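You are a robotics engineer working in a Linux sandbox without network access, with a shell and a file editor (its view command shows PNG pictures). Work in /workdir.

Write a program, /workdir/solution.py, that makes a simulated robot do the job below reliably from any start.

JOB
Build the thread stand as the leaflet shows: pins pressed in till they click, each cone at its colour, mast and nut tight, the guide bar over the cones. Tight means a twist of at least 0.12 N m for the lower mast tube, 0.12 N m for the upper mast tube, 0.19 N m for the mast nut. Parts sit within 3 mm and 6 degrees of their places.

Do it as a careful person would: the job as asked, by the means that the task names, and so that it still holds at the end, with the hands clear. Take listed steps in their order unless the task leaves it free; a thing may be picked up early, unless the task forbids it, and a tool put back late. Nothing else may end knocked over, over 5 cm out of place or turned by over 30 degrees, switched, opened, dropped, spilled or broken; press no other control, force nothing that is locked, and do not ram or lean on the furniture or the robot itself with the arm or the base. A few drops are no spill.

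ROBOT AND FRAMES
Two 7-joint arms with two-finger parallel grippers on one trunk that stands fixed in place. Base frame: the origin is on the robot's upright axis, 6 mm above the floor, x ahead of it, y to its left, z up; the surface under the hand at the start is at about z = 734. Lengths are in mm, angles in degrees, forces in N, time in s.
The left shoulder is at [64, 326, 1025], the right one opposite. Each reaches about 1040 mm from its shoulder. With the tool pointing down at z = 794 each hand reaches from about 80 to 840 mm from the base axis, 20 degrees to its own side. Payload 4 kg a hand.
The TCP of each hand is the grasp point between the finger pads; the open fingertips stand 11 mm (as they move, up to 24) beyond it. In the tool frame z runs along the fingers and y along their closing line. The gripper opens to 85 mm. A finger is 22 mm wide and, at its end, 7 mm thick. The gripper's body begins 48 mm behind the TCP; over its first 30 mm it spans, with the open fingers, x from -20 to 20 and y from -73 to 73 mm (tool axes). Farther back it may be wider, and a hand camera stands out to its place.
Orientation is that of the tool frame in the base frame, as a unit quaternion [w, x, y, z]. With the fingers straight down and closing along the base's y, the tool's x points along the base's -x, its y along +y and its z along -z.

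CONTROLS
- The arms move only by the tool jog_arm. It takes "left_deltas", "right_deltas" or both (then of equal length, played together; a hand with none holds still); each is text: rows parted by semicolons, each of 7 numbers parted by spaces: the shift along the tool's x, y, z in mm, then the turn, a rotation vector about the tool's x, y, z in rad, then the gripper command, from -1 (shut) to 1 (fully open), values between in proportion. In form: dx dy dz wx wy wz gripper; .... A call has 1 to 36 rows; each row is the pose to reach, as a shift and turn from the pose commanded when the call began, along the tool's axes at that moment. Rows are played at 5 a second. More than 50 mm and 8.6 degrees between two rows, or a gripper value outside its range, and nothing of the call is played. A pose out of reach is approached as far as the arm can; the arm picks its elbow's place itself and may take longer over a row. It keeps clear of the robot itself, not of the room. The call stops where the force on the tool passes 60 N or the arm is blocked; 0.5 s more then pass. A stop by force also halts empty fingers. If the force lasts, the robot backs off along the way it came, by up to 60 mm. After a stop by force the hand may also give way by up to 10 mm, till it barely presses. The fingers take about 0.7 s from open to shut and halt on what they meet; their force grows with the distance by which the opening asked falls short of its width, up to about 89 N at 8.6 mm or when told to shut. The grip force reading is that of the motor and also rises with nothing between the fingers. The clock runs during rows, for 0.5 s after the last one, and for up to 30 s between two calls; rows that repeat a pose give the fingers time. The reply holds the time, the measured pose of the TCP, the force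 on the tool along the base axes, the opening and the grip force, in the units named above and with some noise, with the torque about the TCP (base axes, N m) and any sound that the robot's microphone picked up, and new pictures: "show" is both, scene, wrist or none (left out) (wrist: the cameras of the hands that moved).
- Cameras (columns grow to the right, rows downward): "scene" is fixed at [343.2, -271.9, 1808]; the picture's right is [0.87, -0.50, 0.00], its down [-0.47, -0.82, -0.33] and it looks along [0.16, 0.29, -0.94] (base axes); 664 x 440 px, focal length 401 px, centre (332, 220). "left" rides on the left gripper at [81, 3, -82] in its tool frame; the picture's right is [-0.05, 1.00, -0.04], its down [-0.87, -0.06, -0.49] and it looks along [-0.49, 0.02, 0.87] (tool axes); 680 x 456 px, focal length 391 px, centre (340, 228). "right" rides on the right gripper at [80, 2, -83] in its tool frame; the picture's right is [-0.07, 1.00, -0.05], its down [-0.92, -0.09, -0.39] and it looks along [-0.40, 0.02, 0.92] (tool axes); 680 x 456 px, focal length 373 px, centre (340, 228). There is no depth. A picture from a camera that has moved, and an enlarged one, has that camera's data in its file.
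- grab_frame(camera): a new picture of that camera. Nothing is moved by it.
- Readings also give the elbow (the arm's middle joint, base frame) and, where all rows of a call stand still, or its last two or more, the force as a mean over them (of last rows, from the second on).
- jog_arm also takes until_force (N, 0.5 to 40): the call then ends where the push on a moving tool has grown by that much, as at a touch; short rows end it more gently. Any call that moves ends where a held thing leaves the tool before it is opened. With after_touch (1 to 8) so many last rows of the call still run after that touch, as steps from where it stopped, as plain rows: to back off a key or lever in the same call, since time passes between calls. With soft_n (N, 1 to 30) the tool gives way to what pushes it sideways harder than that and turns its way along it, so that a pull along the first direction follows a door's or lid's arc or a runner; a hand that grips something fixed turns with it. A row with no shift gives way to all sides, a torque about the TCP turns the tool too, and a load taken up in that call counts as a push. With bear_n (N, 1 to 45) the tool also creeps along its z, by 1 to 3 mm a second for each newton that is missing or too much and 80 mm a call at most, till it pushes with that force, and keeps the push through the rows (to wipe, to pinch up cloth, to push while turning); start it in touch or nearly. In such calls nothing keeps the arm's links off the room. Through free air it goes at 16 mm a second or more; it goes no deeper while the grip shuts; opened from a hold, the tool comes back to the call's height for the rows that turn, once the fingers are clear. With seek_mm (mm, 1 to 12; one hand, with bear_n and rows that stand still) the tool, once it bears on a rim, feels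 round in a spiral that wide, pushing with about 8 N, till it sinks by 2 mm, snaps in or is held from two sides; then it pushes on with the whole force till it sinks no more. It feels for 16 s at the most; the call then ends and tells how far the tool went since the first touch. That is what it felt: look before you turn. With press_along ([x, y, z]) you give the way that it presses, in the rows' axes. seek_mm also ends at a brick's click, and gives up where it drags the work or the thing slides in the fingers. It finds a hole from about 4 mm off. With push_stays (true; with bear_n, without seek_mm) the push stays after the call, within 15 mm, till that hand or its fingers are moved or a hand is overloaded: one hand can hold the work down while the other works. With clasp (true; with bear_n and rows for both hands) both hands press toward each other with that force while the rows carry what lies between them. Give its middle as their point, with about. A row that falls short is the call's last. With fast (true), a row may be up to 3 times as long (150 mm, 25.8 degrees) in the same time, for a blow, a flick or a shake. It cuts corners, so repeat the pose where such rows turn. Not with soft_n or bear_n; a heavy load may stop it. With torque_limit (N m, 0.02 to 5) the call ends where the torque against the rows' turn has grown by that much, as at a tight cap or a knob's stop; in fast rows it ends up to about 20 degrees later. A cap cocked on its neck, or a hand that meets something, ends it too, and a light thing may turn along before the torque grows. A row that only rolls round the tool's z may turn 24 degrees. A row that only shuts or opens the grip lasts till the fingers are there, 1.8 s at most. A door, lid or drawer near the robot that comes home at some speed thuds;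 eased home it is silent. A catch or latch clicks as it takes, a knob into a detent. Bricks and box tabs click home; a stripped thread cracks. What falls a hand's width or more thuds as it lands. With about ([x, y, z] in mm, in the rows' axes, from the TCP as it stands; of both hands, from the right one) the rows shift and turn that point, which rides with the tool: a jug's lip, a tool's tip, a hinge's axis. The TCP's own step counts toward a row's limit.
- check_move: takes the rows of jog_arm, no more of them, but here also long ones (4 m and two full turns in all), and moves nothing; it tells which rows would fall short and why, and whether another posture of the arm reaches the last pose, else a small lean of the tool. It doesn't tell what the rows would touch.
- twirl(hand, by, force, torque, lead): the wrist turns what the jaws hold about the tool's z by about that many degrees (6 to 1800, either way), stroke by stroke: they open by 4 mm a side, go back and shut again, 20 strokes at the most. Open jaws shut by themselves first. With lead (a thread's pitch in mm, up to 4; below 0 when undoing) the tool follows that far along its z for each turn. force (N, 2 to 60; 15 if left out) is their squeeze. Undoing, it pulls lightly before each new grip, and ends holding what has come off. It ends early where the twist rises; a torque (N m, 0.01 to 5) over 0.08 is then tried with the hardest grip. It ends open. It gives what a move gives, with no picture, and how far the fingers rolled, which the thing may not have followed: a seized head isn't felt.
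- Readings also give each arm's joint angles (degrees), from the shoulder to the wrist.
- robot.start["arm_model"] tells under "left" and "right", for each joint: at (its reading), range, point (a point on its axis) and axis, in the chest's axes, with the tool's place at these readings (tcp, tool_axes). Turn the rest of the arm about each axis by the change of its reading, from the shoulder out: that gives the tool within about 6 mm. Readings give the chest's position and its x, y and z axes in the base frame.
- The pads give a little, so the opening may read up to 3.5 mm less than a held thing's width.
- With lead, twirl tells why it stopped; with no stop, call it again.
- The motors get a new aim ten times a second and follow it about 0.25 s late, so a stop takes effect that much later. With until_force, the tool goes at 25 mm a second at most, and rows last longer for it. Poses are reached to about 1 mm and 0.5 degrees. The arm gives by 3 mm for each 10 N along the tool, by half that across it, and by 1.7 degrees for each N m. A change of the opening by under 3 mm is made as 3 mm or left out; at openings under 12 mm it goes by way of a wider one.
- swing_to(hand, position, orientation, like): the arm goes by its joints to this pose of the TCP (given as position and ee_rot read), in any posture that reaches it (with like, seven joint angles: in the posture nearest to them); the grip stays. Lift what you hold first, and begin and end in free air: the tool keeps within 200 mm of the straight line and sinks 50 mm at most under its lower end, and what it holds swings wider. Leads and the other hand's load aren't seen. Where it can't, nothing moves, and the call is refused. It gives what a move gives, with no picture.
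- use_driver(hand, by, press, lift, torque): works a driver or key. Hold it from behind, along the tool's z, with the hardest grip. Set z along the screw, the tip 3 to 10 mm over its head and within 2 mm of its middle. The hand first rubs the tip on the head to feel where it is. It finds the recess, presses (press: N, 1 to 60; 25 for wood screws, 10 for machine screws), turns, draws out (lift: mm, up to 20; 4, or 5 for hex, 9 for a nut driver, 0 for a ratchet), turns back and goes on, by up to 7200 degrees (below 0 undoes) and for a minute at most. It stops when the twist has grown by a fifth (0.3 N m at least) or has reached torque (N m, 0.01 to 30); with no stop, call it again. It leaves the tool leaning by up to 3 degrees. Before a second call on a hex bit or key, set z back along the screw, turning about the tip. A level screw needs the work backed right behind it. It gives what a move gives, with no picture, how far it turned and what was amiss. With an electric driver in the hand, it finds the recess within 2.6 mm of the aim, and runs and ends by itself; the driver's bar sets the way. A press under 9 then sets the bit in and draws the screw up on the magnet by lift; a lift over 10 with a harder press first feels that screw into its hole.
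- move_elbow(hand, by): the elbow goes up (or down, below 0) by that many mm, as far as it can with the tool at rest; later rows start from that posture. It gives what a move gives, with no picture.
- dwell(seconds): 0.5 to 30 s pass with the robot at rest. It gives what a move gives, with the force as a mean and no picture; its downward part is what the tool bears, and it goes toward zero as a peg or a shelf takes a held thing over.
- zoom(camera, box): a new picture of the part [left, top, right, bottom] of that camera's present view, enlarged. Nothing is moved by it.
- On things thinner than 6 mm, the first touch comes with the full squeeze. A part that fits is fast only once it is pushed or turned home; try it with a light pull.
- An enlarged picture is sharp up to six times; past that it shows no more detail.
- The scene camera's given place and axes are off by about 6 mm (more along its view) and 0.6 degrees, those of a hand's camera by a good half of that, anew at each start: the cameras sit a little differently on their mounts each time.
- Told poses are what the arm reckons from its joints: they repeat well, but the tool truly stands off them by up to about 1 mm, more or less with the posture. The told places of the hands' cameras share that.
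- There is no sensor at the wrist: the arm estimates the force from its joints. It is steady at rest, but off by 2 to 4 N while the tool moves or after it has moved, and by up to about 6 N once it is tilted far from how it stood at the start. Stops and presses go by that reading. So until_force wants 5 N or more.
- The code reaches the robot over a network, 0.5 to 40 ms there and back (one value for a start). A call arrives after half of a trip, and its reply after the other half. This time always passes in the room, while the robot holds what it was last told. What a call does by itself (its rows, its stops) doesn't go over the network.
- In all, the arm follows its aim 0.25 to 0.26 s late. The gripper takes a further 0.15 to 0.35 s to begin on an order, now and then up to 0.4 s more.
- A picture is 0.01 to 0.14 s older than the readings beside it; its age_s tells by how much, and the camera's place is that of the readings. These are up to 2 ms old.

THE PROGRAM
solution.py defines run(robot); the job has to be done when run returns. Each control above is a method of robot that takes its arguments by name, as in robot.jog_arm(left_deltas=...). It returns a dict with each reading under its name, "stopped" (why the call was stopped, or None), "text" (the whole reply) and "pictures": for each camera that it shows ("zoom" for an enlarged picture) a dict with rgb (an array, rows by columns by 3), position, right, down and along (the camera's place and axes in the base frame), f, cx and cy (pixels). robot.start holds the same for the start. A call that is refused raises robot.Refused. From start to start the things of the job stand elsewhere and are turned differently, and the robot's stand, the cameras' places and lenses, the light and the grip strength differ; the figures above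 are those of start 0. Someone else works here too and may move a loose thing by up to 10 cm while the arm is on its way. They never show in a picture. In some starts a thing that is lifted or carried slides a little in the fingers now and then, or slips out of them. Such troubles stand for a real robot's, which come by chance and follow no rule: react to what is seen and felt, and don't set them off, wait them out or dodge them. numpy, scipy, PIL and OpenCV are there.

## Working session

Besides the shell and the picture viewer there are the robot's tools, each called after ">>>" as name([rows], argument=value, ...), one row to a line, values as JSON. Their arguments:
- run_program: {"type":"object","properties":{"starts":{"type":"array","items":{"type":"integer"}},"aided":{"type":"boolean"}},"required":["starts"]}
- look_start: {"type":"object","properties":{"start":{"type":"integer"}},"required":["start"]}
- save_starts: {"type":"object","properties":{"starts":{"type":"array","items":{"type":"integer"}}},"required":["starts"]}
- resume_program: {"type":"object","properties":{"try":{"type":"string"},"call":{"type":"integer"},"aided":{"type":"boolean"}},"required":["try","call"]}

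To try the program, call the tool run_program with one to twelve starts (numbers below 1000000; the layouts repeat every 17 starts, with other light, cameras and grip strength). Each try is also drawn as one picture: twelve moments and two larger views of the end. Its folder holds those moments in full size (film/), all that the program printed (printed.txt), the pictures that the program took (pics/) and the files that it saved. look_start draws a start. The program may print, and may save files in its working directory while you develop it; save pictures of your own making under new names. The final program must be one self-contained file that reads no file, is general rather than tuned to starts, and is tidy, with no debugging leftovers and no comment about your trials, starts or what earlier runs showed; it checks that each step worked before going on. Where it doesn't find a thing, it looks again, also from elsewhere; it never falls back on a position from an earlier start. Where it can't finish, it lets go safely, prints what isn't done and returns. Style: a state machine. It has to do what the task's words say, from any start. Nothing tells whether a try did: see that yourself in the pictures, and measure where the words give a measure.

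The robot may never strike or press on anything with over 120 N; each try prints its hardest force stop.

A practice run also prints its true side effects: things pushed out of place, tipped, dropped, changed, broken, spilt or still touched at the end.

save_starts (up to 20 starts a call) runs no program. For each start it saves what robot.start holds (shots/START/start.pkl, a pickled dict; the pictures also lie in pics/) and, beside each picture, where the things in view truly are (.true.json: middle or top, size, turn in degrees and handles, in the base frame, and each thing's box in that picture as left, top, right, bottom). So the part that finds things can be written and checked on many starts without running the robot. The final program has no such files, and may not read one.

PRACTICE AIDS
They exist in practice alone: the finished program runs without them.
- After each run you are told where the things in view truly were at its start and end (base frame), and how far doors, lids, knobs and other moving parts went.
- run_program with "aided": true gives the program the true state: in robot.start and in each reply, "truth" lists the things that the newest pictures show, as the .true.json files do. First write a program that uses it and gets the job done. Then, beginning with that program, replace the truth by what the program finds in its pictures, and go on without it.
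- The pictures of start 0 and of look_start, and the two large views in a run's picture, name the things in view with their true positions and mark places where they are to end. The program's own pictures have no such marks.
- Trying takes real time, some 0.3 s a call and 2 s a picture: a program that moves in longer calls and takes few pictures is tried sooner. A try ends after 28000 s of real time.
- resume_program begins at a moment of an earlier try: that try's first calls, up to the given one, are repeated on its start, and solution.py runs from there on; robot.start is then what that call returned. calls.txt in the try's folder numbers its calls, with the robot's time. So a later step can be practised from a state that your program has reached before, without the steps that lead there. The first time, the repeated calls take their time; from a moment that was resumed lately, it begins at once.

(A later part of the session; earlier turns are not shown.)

```bash
cd /workdir; cat src/70_builder.py
```

```text
# ----------------------------------------------------------- state machine

MOST_STATES, MOST_TRIES, MOST_SETBACKS, MOST_SURVEYS = 600, 10, 30, 4


class Builder:
    """Builds the stand. Each state is a method that returns the next state."""

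    def __init__(self, robot):
        self.robot = robot
        self.arms = [Arm(robot, side) for side in ("left", "right")]
        self.bench = Bench()
        self.planner = Planner(self.bench, self.arms)
        self.step = self.grasp = self.stage = self.place = self.placed = self.spot = None
        self.fast = False
        self.setbacks = self.surveys = self.fumbles = self.drags = self.swivels = 0

    def run(self):
        state = self.begin
        for _ in range(MOST_STATES):
            if state == self.finish or self.setbacks > MOST_SETBACKS:
                break
            try:
                LOG('>', state.__name__)
                state = state()
            except (Setback, self.robot.Refused) as setback:
                print(f"Setback: {setback}")
                self.setbacks += 1
                state = self.recover
        self.finish()

    # Moving and looking

    def other(self, arm):
        return self.arms[arm is self.arms[0]]

    def post_watcher(self, watcher, way=()):
        """Puts an arm out of the other arm's way; if it can be, where it looks at the stand."""
        planner, worker = self.planner, self.other(watcher)
        way = [worker.pose, *way]
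        stand = self.bench.base.middle + UP * 130 if self.bench.base else np.array([650, 0, 850])
        watcher.opening = 0 if watcher.load else OPEN
        for aside in (0, 200, 400, 600):
            target = stand + aside * heading(WATCH_YAW * watcher.sign)
            if (watcher.watched is not None and norm(watcher.watched - target) < 40
                    and planner.apart(watcher, watcher.pose, worker, way)):
                return
            for pose in planner.viewpoints(watcher, target, WATCH_YAW * watcher.sign, 63, 500):
                if planner.apart(watcher, pose, worker, way):
                    stops = next(planner.routes(watcher, pose), None)
                    if stops and watcher.can_follow(watcher.course([watcher.pose, *stops])):
                        watcher.move(*stops, brisk=not watcher.load)
                        if watcher.twisted:
                            watcher.unfold(pose)
                        watcher.watched = target
                        return
        raise Setback(f"the {watcher.side} arm can't make way")

    def go(self, arm, goal, then=None):
        """Moves a hand to a goal, provided that it can go on to the pose then."""
        opening, arm.watched = arm.opening, None
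        if arm.twisted:
            with contextlib.suppress(Setback, self.robot.Refused):
                self.post_watcher(arm)
        arm.opening, arm.watched = opening, None
        self.planner.failed.append(then or goal)
        for stops in itertools.islice(self.planner.routes(arm, goal), 2):
            way = arm.course([arm.pose, *stops, then or goal])
            self.post_watcher(self.other(arm), way)
            if arm.can_follow(way):
                self.planner.failed.pop()
                return arm.move(*stops, brisk=not (arm.load or then))
        raise Setback(f"the {arm.side} arm finds no way")

    def look_from(self, arm, sights, extent=None):
        """Pictures for those of the sights (target, yaw, slant, distance) that the arm gets to."""
        views = []
        arm.opening = 0 if arm.load else OPEN
        for sight in sights:
            for pose in itertools.islice(self.planner.viewpoints(arm, *sight), 0, 9, 4):
                with contextlib.suppress(Setback):
                    self.go(arm, pose)
                    views.append(arm.snap(sight[0], extent))
                    break
        return views

    def look_round(self, target, extent=None):
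        """Pictures of a point from several sides."""
        views = []
        for arm in sorted(self.arms, key=lambda arm: (bool(arm.load), norm(target - arm.shoulder))):
            if len(views) < 4:
                spins = np.array([-130, -45, 45, 130]) * (1 if arm.sign * arm.joints[6] > 0 else -1)
                views += self.look_from(arm, [(target, azimuth(target - arm.shoulder) + spin, 27, 310)
                                              for spin in spins], extent)
        return views

    def look_all_over(self):
        views = [view for arm in self.arms for view in self.look_from(arm, self.tour(arm))]
        self.surveys += 1
        return views

    def look_at_seat(self, part):
        """Looks with both hands at a part near its seat. Returns the pictures and the seat."""
        bench, step, arm = self.bench, self.step, self.arm
        self.post_watcher(self.other(arm))
        near = arm.snap()
        far = self.other(arm).snap((part.middle + bench.seat(step).p) / 2, 90)
        far.blank(arm.pose, hand_boxes(arm.width))
        screens = [part, *bench.parts()]
        base_seen = bench.check_base([near], part)
        seat, support = bench.seat(step), bench.base
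        if step.onto:
            support = Part(step.onto.shape, bench.seat(step.onto))
            screens = [other for other in screens if norm(other.pose.p - support.pose.p) > 1]
            seen = fit(support, [near], (2, 1, 0.7), (0.5, 0.5, 0), screens=screens)
            if seen.score > LIKELY:
                seat, support = seat.shifted(seen.middle - support.middle), seen
            LOG('support', seen.score, seen.pose.p-bench.seat(step.onto).p)
        anchor = max((fit(thing, [far], (4, 2, 1, 0.7), (2, 2, 2), screens=screens)
                      for thing in (support, bench.base)), key=lambda thing: min(thing.score, 0.3))
        LOG('anchor', anchor.shape.name, anchor.score, anchor.middle-(support if anchor.shape is support.shape else bench.base).middle)
        if anchor.score > LIKELY:
            known = support if anchor.shape is support.shape else bench.base
            far.camera = far.camera.shifted(known.middle - anchor.middle)
        elif not base_seen:
            SHOW([near, far], [part, support, bench.base])
            bench.base.score = 0
            raise Setback("the base is not where it was")
        return [near, far], seat

    def missed(self, part, how):
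        """Forgets a part that could not be taken, so that it is looked for anew."""
        self.bench.loose.remove(part)
        self.spot = part.middle
        if self.grasp:
            self.planner.failed.append(self.grasp.pose)
        if part.score < 0.28:
            self.bench.doubted.append(part)
        return Setback(f"the {part.shape.name} {how}")

    # States

    def begin(self):
        """Brings each arm to its own side, with its elbow up."""
        for arm in self.arms[::-1]:
            pose = arm.viewpoint(*self.tour(arm)[0])
            if arm.joints[1] < 0:
                arm.unfold(pose)
            else:
                arm.move(pose, brisk=True)
        return self.survey

    def tour(self, arm):
        """Sights that cover an arm's side of the table; they differ from survey to survey."""
        sights = [(np.array([830, 0, 830]), yaw * arm.sign, 55, 560) for yaw in (145, 122)]
        row = (500, 280, 60) if arm.sign > 0 else (-580, -320, -60)
        for k, spin in enumerate((130, 0, -130)):
            for y in row[::(-1) ** k]:
                target = np.array([570, y, 745]) + 50 * bool(self.surveys) * heading(130.0 * self.surveys)
                sights.append((target, azimuth(target - arm.shoulder) + spin * arm.sign, 25, 370))
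        return sights

    def survey(self):
        """Looks over the whole table for the base and the parts."""
        bench, first = self.bench, not self.bench.base
        views = self.look_all_over()
        if first:
            bench.leaflet = find_leaflet(calibrate(self.arms, views), bench.table)
        bench.find_base(views)
        if first:
            refine_calibration(self.arms, views, [bench.base])
        if self.surveys == MOST_SURVEYS - 1:
            bench.doubted = []
        bench.check_parts(views, bench.loose)
        bench.find_parts(views, anywhere=not self.step or self.surveys == MOST_SURVEYS)
        if first:
            refine_calibration(self.arms, views, [bench.base, *bench.loose])
            bench.check_parts(views, bench.loose)
        bench.map_table(views)
        LOG('size', bench.kit.size, 'table', bench.table, bench.base.pose.p, bench.base.pose.tilt, len(views), [(p.shape.name, p.middle.round().tolist(), round(float(p.score),2), round(p.pose.tilt)) for p in bench.loose])
        return self.inspect

    def inspect(self):
        """Looks closely at what may be a missing part. While one is missing, it surveys anew."""
        bench = self.bench
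        for suspect in filter(bench.has_room, bench.suspects):
            bench.check_suspect(self.look_round(suspect.middle, 35 + suspect.extent), suspect)
        if not any(map(bench.missing, bench.kit.shapes)):
            self.surveys = 0
        elif self.surveys < MOST_SURVEYS:
            return self.survey
        return self.choose

    def choose(self):
        """Picks the leaflet's next step, a part for it, and the way to take that part."""
        bench, planner = self.bench, self.planner
        if not bench.due():
            return self.finish
        if planner.shortfall(bench.base.pose) > -4 and self.drags < 6 and not bench.mounted():
            return self.fetch_base
        if any(step.buried and bench.urgency(step) == 1 for step in bench.kit.steps):
            return self.dig_out
        self.step = step = max(bench.due(), key=lambda step: (
            bench.urgency(step), norm(bench.seat(step).p - self.arms[step.number % 2].shoulder)))
        step.tries += 1
        parts = [part for part in bench.loose if part.shape is step.shape]
        if step.tries > MOST_TRIES or not parts:
            return self.finish
        parts = [part for part in parts if bench.urgency(step, [part]) == bench.urgency(step)]
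        self.stage, self.fumbles = None, 0
        if bench.on_seat(parts[0], step):
            self.grasp = cheapest(planner.grasps(parts[0], [0]) or planner.grasps(parts[0]))
        else:
            self.grasp = planner.transfer(sum(map(planner.grasps, parts), []), bench.seat(step))
            if not self.grasp:
                self.grasp, self.stage = planner.way_round(parts[0], bench.seat(step))
        if not self.grasp and step.number > 5 and bench.urgency(step) == 1:
            step.buried = True
            return self.dig_out
        if not self.grasp:
            raise self.missed(parts[0], "can't be taken by either hand")
        LOG('PLAN', step.shape.name, self.grasp.arm.side, self.grasp.cost, self.grasp.pose.p, 'lean', 180-self.grasp.pose.tilt, 'urg', bench.urgency(step), 'rough' if self.grasp.rough else '', self.stage and self.stage.p)
        self.arm, self.spot = self.grasp.arm, self.grasp.part.middle
        return self.approach

    def dig_out(self):
        """Lifts cones off again till a part that has fallen among them can be put on the table."""
        bench, self.fumbles = self.bench, 0
        self.step = step = next(step for step in bench.kit.steps if step.buried and bench.urgency(step) == 1)
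        part = next(part for part in bench.loose if part.shape is step.shape)
        step.tries += 1
        self.grasp, self.stage = self.planner.way_round(part, bench.seat(step))
        cones = [other for other in bench.kit.steps if other.done and other.shape in bench.kit.cones]
        for other in sorted(cones, key=lambda other: norm(bench.seat(other).p - part.middle)):
            if not self.grasp:
                self.step, seat = other, bench.seat(other)
                cone, other.done = Part(other.shape, seat), False
                self.grasp, self.stage = self.planner.way_round(cone, seat)
                bench.loose += [cone] if self.grasp else []
                other.done = not self.grasp
        if not self.grasp or step.tries > MOST_TRIES:
            step.buried = False
            raise self.missed(part, "can't be taken by either hand")
        LOG('DIG', self.step.shape.name, self.grasp.arm.side, self.grasp.cost, self.grasp.rough, self.stage.p)
        self.arm, self.spot = self.grasp.arm, self.grasp.part.middle
        return self.approach

    def fetch_base(self):
        """Draws the base nearer by its stud, so that a hand can turn the nut on the mast."""
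        bench = self.bench
        self.drags += 1
        grasps, pull = self.planner.grasps(bench.base), self.planner.drag()
        if not (grasps and pull):
            raise Setback("the base can't be drawn nearer")
        grasp = min(grasps, key=lambda grasp: grasp.cost - 4 * abs(grasp.pose.R[:, 1] @ unit(pull[1])))
        self.arm = arm = grasp.arm
        arm.opening = 50
        self.go(arm, grasp.pose.shifted(UP * 60), grasp.pose)
        stud = bench.base.pose.at(bench.kit.base.stud)
        self.sight_base(bench.base.pose)
        pose = grasp.pose.shifted(bench.base.pose.at(bench.kit.base.stud) - stud)
        arm.grip(grasp.width + LEEWAY)
        arm.move(pose.shifted(UP * 15))
        arm.feel(pose)
        arm.grip(0)
        bench.base.score = 0
        if abs(arm.width - grasp.width) > 3:
            raise Setback("the base's stud is not between the fingers")
        start = arm.pose
        arm.jog(arm.course([start, start.shifted(pull[1])], 6), until_force=30)
        moved = bench.base.pose.shifted((arm.pose.p - start.p) * [1, 1, 0])
        LOG('drag', pull, moved.p)
        arm.grip(50)
        arm.move(arm.pose.shifted(UP * 90))
        self.sight_base(moved)
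        return self.choose

    def sight_base(self, pose):
        """Finds the base under the hand, turned about its stud by whatever angle."""
        shape, views = self.bench.kit.base, [self.arm.snap()]
        base = likeliest(fit(Part(shape, pose.turned(turn(UP * angle), pose.at(shape.stud))), views,
                             (6, 4, 2, 1, 1), (3, 3, 0), (0, 0, 3)) for angle in range(-25, 26, 5))
        SHOW(views, [base])
        if base.score < SURE:
            self.bench.base.score = 0
            raise Setback("the base is not where it was")
        self.bench.base = base

    def approach(self):
        """Brings the hand over the part, and looks whether that is still there."""
        _, arm, part, pose, width, _ = self.grasp
        load = Part(part.shape, pose.inverse() * part.pose)
        arm.opening = min(width + LEEWAY, OPEN)
        self.go(arm, self.planner.above(pose, load), pose)
        view = arm.snap(part.middle, 35 + part.extent)
        seen = fit(part, [view], (3, 2, 1, 0.7, 0.7), (2, 2, 0.05), (0.02, 0.02, 1),
                   screens=self.bench.beside(part))
        LOG('seen', seen.support, seen.score, part.score, seen.middle-part.middle); SHOW([view], [seen])
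        if view.sees(part) and seen.support < LIKELY or norm(seen.middle - part.middle) > 4:
            raise self.missed(part, "is not where it was")
        self.grasp, part.pose = self.grasp._replace(pose=seen.pose * load.pose.inverse()), seen.pose
        return self.take

    def take(self):
        """Lowers the fingers round the part, for a low one down to its ground, and shuts them."""
        _, arm, part, pose, width, rough = self.grasp
        low = pose.at(corners(hand_boxes(arm.width)))[..., 2].min() < part.skin[:, 2].min() + 2
        arm.feel(pose.shifted(-UP * 2 * low))
        if norm(arm.pose.p - pose.p + UP * low) > 2.5 + low:
            raise self.missed(part, "has no room for the fingers beside it")
        hold = arm.pose.inverse() * part.pose
        LOG('down', low, arm.pose.p - pose.p) if low else 0
        arm.grip(0)
        LOG('width', arm.width, width, hold.p)
        if arm.width < 4 or not rough and abs(arm.width - width) > 2.5 + 0.1 * width:
            raise self.missed(part, "is not between the fingers")
        arm.load, arm.clicked = Part(part.shape, hold), False
        self.bench.loose.remove(part)
        return self.fasten if self.bench.on_seat(part, self.step) and not self.stage else self.lift

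    def lift(self):
        """Lifts a part gently if it is at the stand, and leaves it if it is caught there."""
        arm, step, start = self.arm, self.step, self.arm.pose
        free = not self.bench.urgency(step, [arm.held]) or self.planner.clear(arm, start, self.bench.obstacles(), 30)
        if not free and arm.feel(start.shifted(UP * (30 + step.mouth))):
            arm.move(start, step=4)
            arm.load = None
            self.planner.failed.append(start)
            raise Setback(f"the {step.shape.name} is caught")
        return self.carry if self.fumbles < 3 else self.set_aside

    def carry(self):
        """Brings the part over its seat, or over the spot where it is to be put down."""
        arm, step = self.arm, self.step
        option = self.planner.placing(arm, arm.load, arm.width, self.stage or self.bench.seat(step),
                                      self.bench.obstacles(), arm.pose)
        if not option:
            raise Setback(f"the {step.shape.name} can't be put in place as it is held")
        self.place = option[1]
        LOG('place', option[0], self.place.p, 180-self.place.tilt, arm.posture(self.place.p, self.place.R))
        hover = self.place.shifted(UP * (HOVER if self.stage else HOVER + step.mouth))
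        if step.number > 5 and not self.stage:
            hover = hover.shifted(-12 * heading(azimuth(hover.R[:, 0])))
        self.go(arm, hover, self.place)
        return self.put_down if self.stage else self.align

    def put_down(self):
        """Lowers the hand till the part or the fingers touch the table, and lets go."""
        arm = self.arm
        tips = arm.pose.at(corners(hand_boxes(arm.width)))[..., 2].min()
        arm.feel(arm.pose.shifted(UP * (self.bench.table - 2 - tips)))
        LOG('put', arm.pose.p - self.place.p)
        self.spot, arm.load = arm.pose.p, None
        arm.grip(arm.width + LEEWAY)
        arm.move(arm.pose.shifted(UP * 50), step=15)
        return self.search

    def set_aside(self):
        """Finds a spot of the table for a part that can't be mounted as it is held."""
        arm, planner = self.arm, self.planner
        part, obstacles = arm.held, self.bench.obstacles()
        upright, flat = (part.shape.rest(tilt, 0, 0) for tilt in (0, part.shape.lying_tilt))
        for stance in [upright] * bool(part.shape.slack) + [flat, part.pose]:
            for stage in itertools.islice(planner.stages(part, stance), 24):
                if planner.placing(arm, arm.load, arm.width, stage.pose, obstacles, arm.pose):
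                    self.stage = stage.pose
                    return self.carry
        raise Setback(f"there is no spot for the {part.shape.name}")

    def align(self):
        """Measures where the seat is and, unless the hand hides it, how the part sits in the fingers."""
        def fitted(pose, reaches):
            return fit(Part(step.shape, pose), views, reaches, (2, 0.5, 2), (0.5, 3, 0.5),
                       axes=arm.pose.R, screens=self.bench.mounted())

        arm, step, far = self.arm, self.step, (8, 6, 4, 3, 2, 1, 0.7, 0.7)
        for _ in range(3):
            part = arm.held
            views, seat = self.look_at_seat(part)
            fits = [fitted(part.pose, far[4:]), fitted(part.pose, far)]
            if likeliest(fits).score < 0.35:
                pivot = arm.pose.at(UP * (fingertip(arm.width) - 12))
                fits += [fitted(part.pose.turned(turn(angle * arm.pose.R[:, 1]), pivot).shifted(-UP * sag), far)
                         for angle, sag in [(0, 8), (0, 16), (0, -8), *((a, 0) for a in range(-99, 100, 11))]]
            held = likeliest(fits)
            if held.score < 0.35:
                held = fits[0] if fits[0].score > FAINT else part
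            LOG('held', likeliest(fits).score, held.score, arm.pose.local(held.pose.p)-arm.load.pose.p, angle_between(held.pose.axis, part.pose.axis), 'off', held.pose.p-seat.p, arm.width); SHOW(views, [held, self.bench.base, *self.bench.mounted()])
            arm.load.pose = arm.pose.inverse() * held.pose
            if held.pose.tilt > 7:
                raise Setback(f"the {step.shape.name} has turned in the fingers")
            R = seat.R @ held.pose.R.T if step.shape is self.bench.kit.bar else swing(held.pose.axis, seat.axis)
            self.place = arm.pose.turned(R, held.pose.p).shifted(seat.p - held.pose.p)
            if norm(held.skin - part.skin).max() < 3:
                return self.insert
            arm.move(self.place.shifted(UP * (HOVER + step.mouth)))
        raise Setback(f"the {step.shape.name} keeps shifting in the fingers")

    def insert(self):
        """Lowers the part onto its seat, and feels for the way in if it catches."""
        arm, step, place = self.arm, self.step, self.place

        def caught():
            return arm.pose.p[2] - place.p[2] > step.play + np.clip((step.mouth - step.play) * 0.6, 0.5, 3)

        arm.move(place.shifted(UP * (step.mouth + 5)), step=8)
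        arm.feel(place.shifted(-6 * UP))
        LOG('height', arm.pose.p - place.p)
        if arm.pose.p[2] < place.p[2] - 4 and not arm.clicked:
            raise Setback(f"the {step.shape.name} has given way in the fingers")
        if caught():
            arm.bear(12, 4)
            LOG('BEAR', arm.pose.p - place.p)
        if caught() and step.mouth > step.play + 2:
            arm.bear(10, 3, seek_mm=2.5)
            LOG('SEEK', arm.pose.p - place.p)
            arm.feel(Pose([*arm.pose.p[:2], place.p[2] - 4], arm.pose.R))
        if caught():
            raise Setback(f"the {step.shape.name} does not go onto its seat")
        return self.fasten

    def fasten(self):
        """Chooses what makes the part fast; a screwed part has to be held along the tool's axis."""
        kit, step, load = self.bench.kit, self.step, self.arm.load
        self.placed, self.fast = self.arm.held, not step.play
        if step.shape is kit.pin:
            return self.press
        if step.shape is kit.bar:
            return self.swivel
        centred = load.pose.tilt > 177.5 and norm(load.pose.at(step.shape.grips[0].high)[:2]) < 1.2
        return self.screw if step.twist and centred else self.release

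    def press(self):
        """Presses a pin till it clicks. All force is used only with the fingertips on its collar."""
        arm, seat = self.arm, self.bench.seat(self.step)
        lean, lever = 180 - arm.pose.tilt, norm(arm.load.pose.p)
        firmly = lean < 20 and lever < 50 or self.bench.on_seat(self.grasp.part, self.step)
        for force in (22, 34, 45) if firmly else (22,):
            if not arm.clicked:
                reply = arm.bear(force, 5, INWARD)
                LOG('press', force, round(lean), round(lever), reply.get('heard'), (arm.pose * arm.load.pose).p - seat.p, reply[arm.side+'_wrist_force'])
        if firmly and not arm.clicked:
            reply = arm.jog([arm.pose.shifted(-UP * depth) for depth in (1, 2, 3, 4, 5, 6, 6, 6)])
            LOG('PUSH', reply.get('heard'), (arm.pose * arm.load.pose).p - seat.p, reply[arm.side+'_wrist_force'], reply['stopped'])
        arm.bear(5, 4, INWARD)
        self.placed.pose, self.fast = seat.shifted(UP * 3 * (not arm.clicked)), firmly or arm.clicked
        return self.release

    def swivel(self):
        """Turns the guide bar about the mast till it is over the cones."""
        arm, bar = self.arm, self.placed.pose
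        R = turn(UP * wrap(azimuth(self.bench.base.pose.R[:, 0]) - azimuth(bar.R[:, 0])))
        arm.move(arm.pose.turned(R, bar.p), step=2)
        self.placed.pose = bar.turned(R, bar.p)
        return self.release

    def screw(self):
        """Turns the part home and makes it tight."""
        arm, step = self.arm, self.step
        way = max(0, self.placed.pose.p[2] - self.bench.seat(step).p[2]) + 2.5
        arm.load, self.spot = None, arm.pose.p
        self.fast = arm.run_down(way) or step.screwed
        arm.tighten()
        self.placed.pose, step.screwed = self.bench.seat(step), True
        return self.release

    def release(self):
        arm = self.arm
        arm.load, self.spot = None, arm.pose.p
        arm.grip(self.grasp.width + LEEWAY)
        arm.move(self.planner.above(arm.pose, Part(self.step.shape, arm.pose.inverse() * self.placed.pose)),
                 step=20)
        return self.verify

    def verify(self):
        """Looks whether the part is home. One that only rests on its seat is taken anew."""
        bench, step = self.bench, self.step
        views, seat = self.look_at_seat(self.placed)
        part = fit(self.placed, views, (4, 3, 2, 1, 0.7, 0.7), (1, 1, 2), (1, 1, 2),
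                   screens=bench.beside(self.placed))
        error = seat.inverse() * part.pose
        LOG('VERIFY', step.shape.name, part.score, error.p, error.tilt, azimuth(error.R[:, 0]), self.fast); SHOW(views, [part])
        if part.score < 0.2 or not bench.on_seat(part, step):
            raise Setback(f"the {step.shape.name} is not on its seat")
        unheard = step.shape is bench.kit.pin and not self.arm.clicked
        step.done = self.fast and error.p[2] < (1.2 if unheard else 2.6)
        if not step.done:
            bench.loose.append(part)
        return self.check_bar if step.number >= 7 else self.choose

    def check_bar(self):
        """Looks whether the guide bar is over the cones. If not, it is to be set right anew."""
        bench, (step, nut) = self.bench, self.bench.kit.steps[-2:]
        near, far = self.arm.snap(), self.other(self.arm).snap(bench.seat(step).at(step.shape.middle), 130)
        far.blank(self.arm.pose, hand_boxes(self.arm.width))
        seat = bench.seat(step)
        bar = likeliest(fit(Part(step.shape, seat.turned(turn(UP * angle), seat.p)), [near, far],
                            (5, 3, 2, 1, 1), (1, 1, 1), (2, 2, 3)) for angle in range(-60, 21, 5))
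        askew = azimuth(seat.R.T @ bar.pose.R[:, 0])
        LOG('BAR', bar.score, askew, bar.pose.tilt, seat.local(bar.pose.p)); SHOW([near, far], [bar])
        if step.done and bar.score > LIKELY and abs(askew) > (3 if nut.done else 1.3) + 0.5 * self.swivels:
            bench.loose += [bar, self.placed] if nut.done else [bar]
            step.done = nut.done = False
            self.swivels += 1
        return self.choose

    def recover(self):
        """Goes on from whatever a setback has left."""
        arm, bench = self.arm, self.bench
        if not bench.base:
            return self.survey if self.surveys < MOST_SURVEYS else self.finish
        if arm.opening == 0:
            arm.grip(0)
            if not arm.load or arm.width < max(4, 0.35 * self.grasp.width):
                arm.load, self.spot = None, arm.pose.p
                arm.grip(arm.width + LEEWAY)
        if not bench.base.score:
            return self.find_base if self.surveys < MOST_SURVEYS else self.finish
        if not arm.load:
            return self.choose if self.spot is None else self.search
        self.fumbles += 1
        return self.lift if self.fumbles < 7 else self.finish

    def find_base(self):
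        """Looks for the base round where it was, then all over the table."""
        try:
            self.bench.find_base(self.look_round(self.bench.base.middle))
        except Setback:
            self.bench.find_base(self.look_all_over())
        return self.recover

    def search(self):
        """Looks again round the spot where a part was lost or put down."""
        bench, spot = self.bench, np.r_[self.spot[:2], self.bench.table + 20]
        views = self.look_round(spot)
        if sum(view.sees(bench.base) for view in views) > 1 and not bench.check_base(views):
            LOG('BASE MOVED')
            self.find_base()
        bench.check_parts(views, [part for part in bench.loose if norm((part.middle - spot)[:2]) < 110])
        bench.find_parts(views, around=spot)
        LOG('search', spot, len(views), [(p.shape.name, p.middle.round().tolist(), round(float(p.score),2), round(p.pose.tilt)) for p in bench.loose if norm(p.middle-spot)<230]); SHOW(views, bench.loose + bench.suspects[:1])
        return self.inspect

    def let_go(self):
        """Puts down what is still held: on bare table if it can be, else on what is under it."""
        with contextlib.suppress(Setback):
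            self.set_aside()()
        for _ in range(2):
            self.arm.feel(self.arm.pose.shifted(-100 * UP))
        self.put_down()

    def finish(self):
        """Takes the hands clear, and tells what is not done."""
        with contextlib.suppress(Setback, self.robot.Refused):
            if self.arm.load:
                self.let_go()
        for arm in (self.arm, self.other(self.arm)):
            with contextlib.suppress(Setback, self.robot.Refused):
                self.post_watcher(arm)
        kit = self.bench.kit
        undone = [step.shape.name for step in kit.steps if not step.done] if kit else ["the whole job"]
        print(f"Not done: {', '.join(undone)}." if undone else "The thread stand is built.")


def run(robot):
    Builder(robot).run()
```

```bash
cd /workdir; cat src/10_geometry.py src/20_shapes.py src/40_arm.py
```

```text
import collections
import contextlib
import functools
import itertools
import re

import cv2
import numpy as np
from scipy import ndimage
from scipy.optimize import least_squares
from scipy.spatial import cKDTree
from scipy.spatial.transform import Rotation

UP = np.array([0.0, 0.0, 1.0])


# ---------------------------------------------------------------- geometry

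def norm(v):
    return np.linalg.norm(v, axis=-1)


def unit(v):
    v = np.asarray(v, float)
    return v / np.maximum(norm(v), 1e-9)[..., None]


def dot(a, b):
    return np.einsum("...i,...i->...", a, b)


def turn(vector):
    """Rotation matrix of a rotation vector in degrees."""
    return Rotation.from_rotvec(np.array(vector, float), degrees=True).as_matrix()


def heading(angle):
    """Level unit vector at an azimuth in degrees."""
    a = np.radians(angle)
    return np.stack([np.cos(a), np.sin(a), np.zeros_like(a)], -1)


def azimuth(v):
    return np.degrees(np.arctan2(v[..., 1], v[..., 0]))


def angle_between(a, b):
    return np.degrees(np.arctan2(norm(np.cross(a, b)), dot(a, b)))


def wrap(angle):
    return (angle + 180.0) % 360.0 - 180.0


def swing(a, b):
    """The shortest rotation that takes direction a to direction b."""
    axis = np.cross(a, b) + 1e-8 * np.cross(a, [0.6, 0.8, 0.0])
    return turn(unit(axis) * angle_between(a, b)[..., None])


class Pose:
    """A frame: its origin p and its axes, the columns of R."""

    def __init__(self, p=(0, 0, 0), R=None):
        self.p = np.array(p, float)
        self.R = np.eye(3) if R is None else np.array(R, float)

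    @property
    def axis(self):
        return self.R[:, 2]

    @property
    def tilt(self):
        return angle_between(self.axis, UP)

    @property
    def angle(self):
        return np.degrees(Rotation.from_matrix(self.R).magnitude())

    def __mul__(self, other):
        return Pose(self.p + self.R @ other.p, self.R @ other.R)

    def inverse(self):
        return Pose(-self.R.T @ self.p, self.R.T)

    def at(self, local):
        return np.asarray(local, float) @ self.R.T + self.p

    def local(self, points):
        return (np.asarray(points, float) - self.p) @ self.R

    def shifted(self, by):
        return Pose(self.p + by, self.R)

    def turned(self, R, about):
        return Pose(about + R @ (self.p - about), R @ self.R)

    def nudged(self, step):
        """Shifted and turned along its own axes, by mm and degrees."""
        return self * Pose(step[:3], turn(step[3:6]))



# ------------------------------------------------------------------- parts

# Lowest and highest hue (degrees), saturation and value (0 to 1) of each paint.
PAINTS = {
    "red": ((-28, 0.42, 0.15), (21, 1, 1)),
    "yellow": ((28, 0.30, 0.25), (72, 1, 1)),
    "green": ((80, 0.15, 0.10), (180, 1, 1)),
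    "blue": ((195, 0.20, 0.15), (265, 1, 1)),
    "brass": ((20, 0.55, 0.15), (65, 1, 1)),
    "steel": ((-60, 0, 0.10), (300, 0.6, 1)),
    "pale": ((-60, 0, 0.5), (300, 0.4, 1)),
    "black": ((-60, 0, 0), (300, 0.4, 0.48)),
}
COLOURS = ("red", "yellow", "green", "blue")

# Sizes of a kit whose pins stand 64 mm apart. Profiles are (radius, height).
PIN = [(0, 0), (3.7, 0), (3.7, 10.1), (7.2, 10.1), (7.2, 13), (3.8, 13), (3.8, 71.9),
       (1.9, 76.3), (0, 76.3)]
TUBE = [(0, 0), (8.3, 0), (8.3, 4.2), (10.5, 4.2), (10.5, 15.2), (6.3, 15.2), (6.3, 96), (3.8, 96)]
LOWER = TUBE + [(3.8, 104.2), (2.9, 106.3), (0, 106.3)]
UPPER = TUBE + [(3.8, 121), (2.9, 122.6), (0, 122.6)]
HOLDER = [(4.3, 0), (18.4, 0), (18.4, 3.9), (12.9, 3.9), (12.9, 19.5), (8.7, 30.8), (4.3, 30.8)]
CONE = [(13.5, 0), (21.1, 0), (21.1, 4.8), (25.7, 8.5), (17.9, 75.9), (11.5, 77.6),
        (10.4, 85.4), (7.6, 85.4)]
NUT = [(4.2, 0), (8.1, 0), (8.1, 4.3), (13.1, 4.3), (13.1, 13.6), (4.2, 13.6)]
ROW = (-96, -32, 32, 96)
BASE_HEIGHT, BOARD_HEIGHT = 17.3, 8.7

# A place to take a part by: an upright stretch of it, its width, and the ways the hand may face.
Grip = collections.namedtuple("Grip", "low high width yaws")


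def line(a, b, spacing=4.0):
    """Points along an edge, each with the stretch of the edge that it stands for."""
    a, b = np.array(a, float), np.array(b, float)
    count = int(np.ceil(norm(b - a) / spacing))
    step = (b - a) / count
    return np.c_[a + np.outer(np.arange(count) + 0.5, step), np.tile(step, (count, 1))]


def ring(centre, radius):
    count = int(np.clip(2 * radius, 8, 32))
    out = radius * heading(np.arange(count) * 360 / count)
    return np.c_[centre + out, np.cross(UP, out) * 2 * np.pi / count]


def rectangle(centre, half_x, half_y, spacing=4.0):
    corners = np.array([(-1, -1, 0), (1, -1, 0), (1, 1, 0), (-1, 1, 0), (-1, -1, 0)])
    corners = centre + corners * [half_x, half_y, 0]
    return np.vstack([line(a, b, spacing) for a, b in itertools.pairwise(corners)])


def sheet(centre, half_x, half_y, spacing=6.0):
    x, y = (np.linspace(-h, h, int(2 * h / spacing) + 2) for h in (half_x, half_y))
    return centre + np.array([(a, b, 0) for a in x for b in y])


def grounded(shape, R, level):
    """The pose of a shape that is turned by R and touches a level, with its middle over the origin."""
    p = -R @ shape.middle
    p[2] = level - (shape.skin @ R[2]).min()
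    return Pose(p, R)


class Lathe:
    """A round part. Its frame has z along its axis and its origin in its foot.

    Put down with a lean of up to its slack, it rocks back onto its foot."""
    long_way, turns = UP, range(0, 360, 10)

    def __init__(self, name, profile, paint, size, *grips):
        self.name = name
        self.r, self.z = size * np.array(profile, float).T
        self.radius, self.length = self.r.max(), self.z.max()
        self.girth = max(5, 0.7 * self.radius_at(self.length / 2))
        self.middle = UP * self.length / 2
        self.core = self.middle + np.linspace(-UP, UP, 11) * max(0, self.length / 2 - 1.5 * self.girth)
        self.slim = self.length > 6 * self.radius
        self.handles = np.linspace(UP * 6, UP * (self.length - 6), 5) if self.slim else [self.middle]
        self.slack = 0 if self.slim else 0.6 * np.degrees(np.arctan2(self.r[1], self.length / 2))
        self.spots = [(paint, UP * self.length * share) for share in (0.3, 0.5, 0.7)]
        self.normals = unit(np.c_[np.diff(self.z), -np.diff(self.r)])
        corners = np.c_[self.r, 0 * self.r, self.z]
        self.flanks = np.vstack([line(a, b) for a, b, n in zip(corners, corners[1:], self.normals)
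                                 if n[0] > 0.5])
        bends = np.diff(np.r_[-180, azimuth(self.normals), 180])
        self.rims = np.vstack([ring(UP * z, r) for r, z, bend in zip(self.r, self.z, bends)
                               if r > 0 and bend > 30])
        self.skin = np.vstack([self.rims, *(ring(UP * p[2], p[0]) for p in self.flanks)])[:, :3]
        self.grips = [Grip(UP * low, UP * high, 2 * self.radius_at(low + 3), self.turns)
                      for low, high in size * np.array(grips)]

    def radius_at(self, z):
        return np.interp(z, self.z + 1e-6 * np.arange(len(self.z)), self.r, 0, 0)

    def edges(self, eye):
        """The outline and the rims that are seen from a point of its frame."""
        r, _, z, dr, _, dz = self.flanks.T
        cosine = (r + dr / dz * (eye[2] - z)) / max(norm(eye[:2]), 1e-6)
        parts = [self.rims]
        for side in (1, -1):
            out = heading(azimuth(eye) + side * np.degrees(np.arccos(np.clip(cosine, -1, 1))))
            flank = np.c_[out[:, :2] * r[:, None], z, out[:, :2] * dr[:, None], dz]
            parts.append(flank[abs(cosine) < 1])
        edges = np.vstack(parts)
        points = edges[:, :3]
        rays = unit(eye - points)
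        nearest = -dot(points[:, :2], rays[:, :2]) / (dot(rays[:, :2], rays[:, :2]) + 1e-9)
        levels = np.unique(np.r_[self.z - 0.05, self.z + 0.05])
        ways = np.c_[(levels - points[:, 2:]) / (rays[:, 2:] + 1e-9), nearest, 1 + 0 * nearest]
        passed = points[:, None] + np.maximum(ways, 0)[..., None] * rays[:, None]
        inside = norm(passed[..., :2]) < self.radius_at(passed[..., 2]) - 0.2
        return edges[~(inside & (ways > 0.5)).any(1)]

    def rest(self, tilt, way, level):
        return grounded(self, turn(heading(way + 90.0) * tilt), level)

    def lying_tilt(self):
        return min(range(80, 120), key=lambda tilt: self.rest(tilt, 0, 0).at(self.middle)[2])


class Base:
    """The base plate. Its origin is the middle of its top, x runs along the holes."""
    name, long_way, slim = "base", (1, 0, 0), False

    def __init__(self, size):
        self.middle = np.zeros(3)
        self.half = size * np.array([130.8, 50.3])
        self.holes = size * np.array([(x, -17.5, 0) for x in ROW])
        self.labels = size * np.array([(x, -43.1, 0) for x in ROW])
        self.stud = size * np.array([0, 34.85, 0])
        self.outline = np.vstack([rectangle(self.middle, *self.half, 12),
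                                  *(ring(hole, 3.8 * size) for hole in self.holes),
                                  *(rectangle(p, 10.55 * size, 3.3 * size) for p in self.labels)])
        self.outline[:, 3:] = 4 * unit(self.outline[:, 3:])
        self.spots = [("pale", size * np.array([x, y, 0])) for x in (-115, 115) for y in (-30, 38)]
        self.skin = np.vstack([sheet(self.middle, *self.half), self.stud + UP * 10 * size])
        self.grips = [Grip(self.stud + UP * 2, self.stud + UP * 9, 7.6 * size, Lathe.turns)]

    def edges(self, eye):
        return self.outline

    def rest(self, tilt, way, level):
        return Pose(UP * (level + BASE_HEIGHT), turn(UP * way))


class Bar:
    """The guide bar. Its origin is the foot of its hub, its stem runs along -y."""
    name, long_way, turns = "guide bar", (1, 0, 0), [0]
    slim, slack, girth, lying_tilt = False, 0, 5, 3.7

    def __init__(self, size):
        eyelets = [ring((x, -52.3, 11.7), 3.3) for x in ROW]
        beam = rectangle((0, -52.3, 11.7), 108.4, 7.4, 8)
        beam = beam[(abs(beam[:, 0]) > 7) | (beam[:, 1] < -50)]
        stem = [line((x, -45, 11.7), (x, -11, 11.7)) for x in (-6.8, 6.8)]
        hub = [ring(UP * 15.6, 10.6), ring(UP * 15.6, 4.2)]
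        self.outline = size * np.vstack([beam, *eyelets, *stem, *hub])
        self.outline[:, 3:] = 4 * unit(self.outline[:, 3:])
        self.middle = size * np.array([0, -35, 7.8])
        spots = [(0, -52.3), (-82, -52.3), (82, -52.3), (0, -15), (-48, -52.3), (48, -52.3), (0, -34)]
        self.core = size * np.array([(x, y, 11.7) for x, y in spots])
        self.handles = size * np.array([(0, 0, 7.8), *((x, -52.3, 7.8) for x in (-102, -70, -35, 35, 70, 102))])
        self.spots = [("white", spot) for spot in self.core]
        top = self.outline[:, :3]
        self.skin = np.vstack([top, top * [1, 1, -1] + UP * 15.6 * size])
        places = [(0, -28.5, (90, 270))] + [(x, -52.3, (0, 180)) for x in (-30, 30)]
        self.grips = [Grip(size * np.array([x, y, 2]), size * np.array([x, y, 10]), 14 * size, yaws)
                      for x, y, yaws in places]

    def edges(self, eye):
        return self.outline

    def rest(self, tilt, way, level, slope=0):
        return grounded(self, Rotation.from_euler("xyz", [tilt, slope, way], True).as_matrix(), level)


# -------------------------------------------------------------------- arms

UPPER_ARM, FOREARM, WRIST, STRETCH = 420.8, 314.4, 309.6, 722.0
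OPEN, INWARD, PITCH, AMPLE_TWIST = 85.0, 0.22, 1.25, 0.5


class Setback(Exception):
    """A step did not work and has to be tried anew."""


def tool_axes(yaw, lean=(0, 0, 0)):
    """The tool pointing down, its camera toward yaw, then leant by a turn."""
    return turn(lean) @ turn(np.multiply.outer(yaw, UP)) @ np.diag([1.0, -1.0, -1.0])


class Arm:
    def __init__(self, robot, side):
        self.robot, self.side = robot, side
        self.sign = 1 if side == "left" else -1
        self.model = robot.start["arm_model"][side]
        self.chest = Pose(robot.start["chest position"], np.transpose(robot.start["chest axes"]))
        self.shoulder = self.chest.at([*self.model["point"][0][:2], 0])
        self.lens_error, self.joint_error, self.clicked = np.zeros(6), np.zeros(7), False
        self.opening, self.load, self.watched = OPEN, None, None
        self.read(robot.start)
        picture = robot.start["pictures"][side]
        self.lens = self.pose.inverse() * camera_pose(picture)
        self.focal, self.middle = picture["f"], np.array([picture["cx"], picture["cy"]])

    def read(self, reply):
        def reading(name):
            return np.array(reply[f"{self.side}_{name}"], float)

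        R = Rotation.from_quat(np.roll(reading("ee_rot"), -1)).as_matrix()
        self.told, self.elbow = Pose(reading("position"), R), reading("elbow")
        self.width, self.joints = float(reading("width")), reading("joint angles")
        self.load = None if "left the tool" in str(reply.get("stopped")) else self.load
        self.clicked |= any(sound in str(reply.get("heard")) for sound in ("snap", "click"))
        self.hinges, link = [], self.chest
        for point, axis, angle in zip(self.model["point"], self.model["axis"],
                                      self.joints - self.model["at"]):
            self.hinges.append((link.at(point), link.R @ axis))
            link = link * Pose().turned(turn(angle * unit(axis)), np.array(point))
        self.pose = self.trued(self.told, self.hinges)
        return reply

    @property
    def held(self):
        """The load where it now is."""
        return Part(self.load.shape, self.pose * self.load.pose)

    @property
    def twisted(self):
        """Whether the hand is empty and the shoulder has flipped over, which narrows its reach."""
        return self.joints[1] < -20 and abs(self.joints[2]) > 80 and not self.load

    def trued(self, pose, hinges):
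        """A pose that the arm has told, rid of the errors of its joints' readings."""
        for (point, axis), error in zip(hinges, self.joint_error):
            pose = pose.turned(turn(axis * error), point)
        return pose

    def posture(self, p, R):
        """Stretch of the arm, bend and roll of its wrist, with the elbow up."""
        span = p - WRIST * R[..., 2] - self.shoulder
        stretch = norm(span)
        cosine = (FOREARM**2 + stretch**2 - UPPER_ARM**2) / (2 * FOREARM * stretch)
        rise = (np.arcsin(span[..., 2] / stretch) - np.arccos(np.clip(cosine, -1, 1)))[..., None]
        forearm = heading(azimuth(span)) * np.cos(rise) + UP * np.sin(rise)
        roll = np.degrees(np.arctan2(dot(forearm, R[..., 1]), dot(forearm, R[..., 0])))
        return stretch, angle_between(forearm, R[..., 2]), roll

    def strain(self, p, R):
        """0 for an easy pose of the tool, 1 at the limits of the joints."""
        stretch, bend, roll = self.posture(p, R)
        return np.max([(stretch - 660) / (STRETCH - 660), (320 - stretch) / 50, (bend - 98) / 16,
                       (30 - bend) / 18, (abs(roll) - 120) / 42, 0 * roll], axis=0)

    def course(self, stops, step=48.0, angle=8.2):
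        """Poses, a row apart, that lead through the stops and ease into each."""
        def bearing(p, axis):
            return azimuth(p - WRIST * axis - self.shoulder)

        def coordinates(pose):
            lean = Rotation.from_matrix(swing(-UP, pose.axis)).as_rotvec(degrees=True)
            spin = azimuth(turn(-lean) @ pose.R[:, 0]) - bearing(pose.p, pose.axis)
            roll = self.posture(pose.p, pose.R)[2]
            if np.allclose(pose.R, self.pose.R, atol=0.15) and norm(pose.p - self.pose.p) < 350:
                roll = -self.sign * self.joints[6]
            return np.r_[pose.p, lean, roll + wrap(spin - roll)]

        def pose_at(c):
            return Pose(c[:3], tool_axes(c[6] + bearing(c[:3], turn(c[3:6]) @ -UP), c[3:6]))

        poses = []
        for a, b in itertools.pairwise(map(coordinates, stops)):
            pieces = [p.inverse() * q for p, q in itertools.pairwise(map(pose_at, np.linspace(a, b, 11)))]
            rows = 10 * max(max(norm(piece.p) / step, piece.angle / angle) for piece in pieces)
            if rows > 1e-3:
                speeds = np.r_[0.6, np.ones(int(np.ceil(max(rows - 1.35, 0)))), 0.6, 0.15]
                poses += map(pose_at, a + np.outer(np.cumsum(speeds) / speeds.sum(), b - a))
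        return poses + stops[-1:]

    def deltas(self, poses):
        rows, twist = [], np.zeros(3)
        for pose in poses:
            step = self.pose.inverse() * pose
            short = Rotation.from_matrix(step.R).as_rotvec()
            twist = min(short, short - 2 * np.pi * unit(short), key=lambda way: norm(way - twist))
            rows.append(" ".join(f"{v:.5f}" for v in (*step.p, *twist, 2 * self.opening / OPEN - 1)))
        return {f"{self.side}_deltas": ";".join(rows)}

    def jog(self, poses, **options):
        return self.read(self.robot.jog_arm(**self.deltas(poses), **options))

    def move(self, *stops, step=48.0, brisk=False):
        poses = self.course([self.pose, *stops], step, 16.0 if brisk else 8.2)
        while poses:
            count = 1
            while count < min(36, len(poses)) and (self.pose.inverse() * poses[count]).angle < 160:
                count += 1
            stopped, end = self.jog(poses[:count], fast=brisk)["stopped"], poses[count - 1]
            if not stopped and 4 < norm(self.pose.p - end.p) < 40:
                stopped = self.jog(self.course([self.pose, end]))["stopped"]
            if stopped or norm(self.pose.p - end.p) > 10:
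                raise Setback(f"the {self.side} arm {stopped or 'fell short'}")
            poses = poses[count:]

    def can_follow(self, poses):
        some = poses[::-(len(poses) // 36 + 1)][::-1]
        return "every row is in reach" in self.robot.check_move(**self.deltas(some))["text"]

    def feel(self, pose):
        """Goes slowly toward a pose. Tells whether something has stopped it."""
        stopped = self.jog(self.course([self.pose, pose], 3.5)[:36], until_force=8)["stopped"]
        if stopped and "force" not in stopped:
            raise Setback(f"the {self.side} arm {stopped}")
        return bool(stopped)

    def bear(self, force, rows, inward=0.0, **options):
        """Presses down. Aiming inward offsets the outward thrust of an arm under load."""
        way = unit(-UP + inward * heading(azimuth(self.shoulder - self.pose.p))) @ self.pose.R
        reply = self.jog([self.pose] * rows, bear_n=force, press_along=way.tolist(), **options)
        if re.search("limit|left the tool", str(reply["stopped"])):
            raise Setback(f"the {self.side} arm {reply['stopped']}")
        return reply

    def grip(self, opening):
        self.opening = min(opening, OPEN)
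        self.jog([self.pose])

    def run_down(self, way):
        """Spins a part down its thread, by that many mm at most. Tells if it was felt to seat."""
        left = 360 * way / PITCH
        for _ in range(10):
            reply = self.read(self.robot.twirl(hand=self.side, by=float(np.clip(left, 150, 1800)),
                                               force=30, torque=0.14, lead=PITCH))
            LOG('twirl', reply.get('fingers rolled'), reply.get('strokes'), reply['stopped'], self.pose.p)
            self.opening, rolled = self.width, abs(reply.get("fingers rolled", 0))
            left -= rolled
            if reply["stopped"] and not re.search("torque asked for|too hard", reply["stopped"]):
                raise Setback(f"the {self.side} arm {reply['stopped']}")
            if reply["stopped"] and rolled < 25 or left < 0:
                return bool(reply["stopped"])
        return False

    def tighten(self):
        """Turns on slowly with the hardest grip, till the twist is ample or the pads slide."""
        self.grip(0)
        poses = [self.pose * Pose(R=turn(UP * angle)) for angle in np.cumsum(np.linspace(0.4, 1.2, 36))]
        reply = self.jog(poses, torque_limit=AMPLE_TWIST)
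        LOG('tighten', (self.pose.inverse() * poses[0]).angle, reply[self.side+'_moment'], reply['stopped'], self.joints[6])

    def unfold(self, pose):
        """Goes to a pose in free air by the joints, and ends with the elbow up."""
        _, bend, roll = self.posture(pose.p, pose.R)
        like = [-self.sign * azimuth(pose.p - WRIST * pose.axis - self.shoulder),
                25, 0, 75, 0, bend, -self.sign * roll]
        self.read(self.robot.swing_to(
            hand=self.side, position=pose.p.tolist(), like=[float(a) for a in like],
            orientation=np.roll(Rotation.from_matrix(pose.R).as_quat(), 1).tolist()))

    def viewpoint(self, target, yaw, slant, distance):
        """The tool's pose from which its camera looks at a point."""
        pitch = angle_between(self.lens.axis, UP)
        R = tool_axes(yaw, heading(yaw + 90.0) * (slant - pitch))
        return Pose(target - R @ self.lens.at(UP * distance), R)

    def snap(self, target=None, extent=None):
        """A picture of the hand's camera; with an extent, enlarged to that many mm round a target."""
        if extent:
            ray = (self.pose * self.lens).local(target)
            half = self.middle * max(extent * self.focal / ray[2] / self.middle[1], 1 / 6)
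            if half[0] < 0.85 * self.middle[0]:
                spot = np.clip(self.middle + self.focal * ray[:2] / ray[2], half, 2 * self.middle - half)
                box = np.r_[spot - half, spot + half].astype(int).tolist()
                return View(self, self.robot.zoom(camera=self.side, box=box)["pictures"]["zoom"])
        return View(self, self.robot.grab_frame(camera=self.side)["pictures"][self.side])
```

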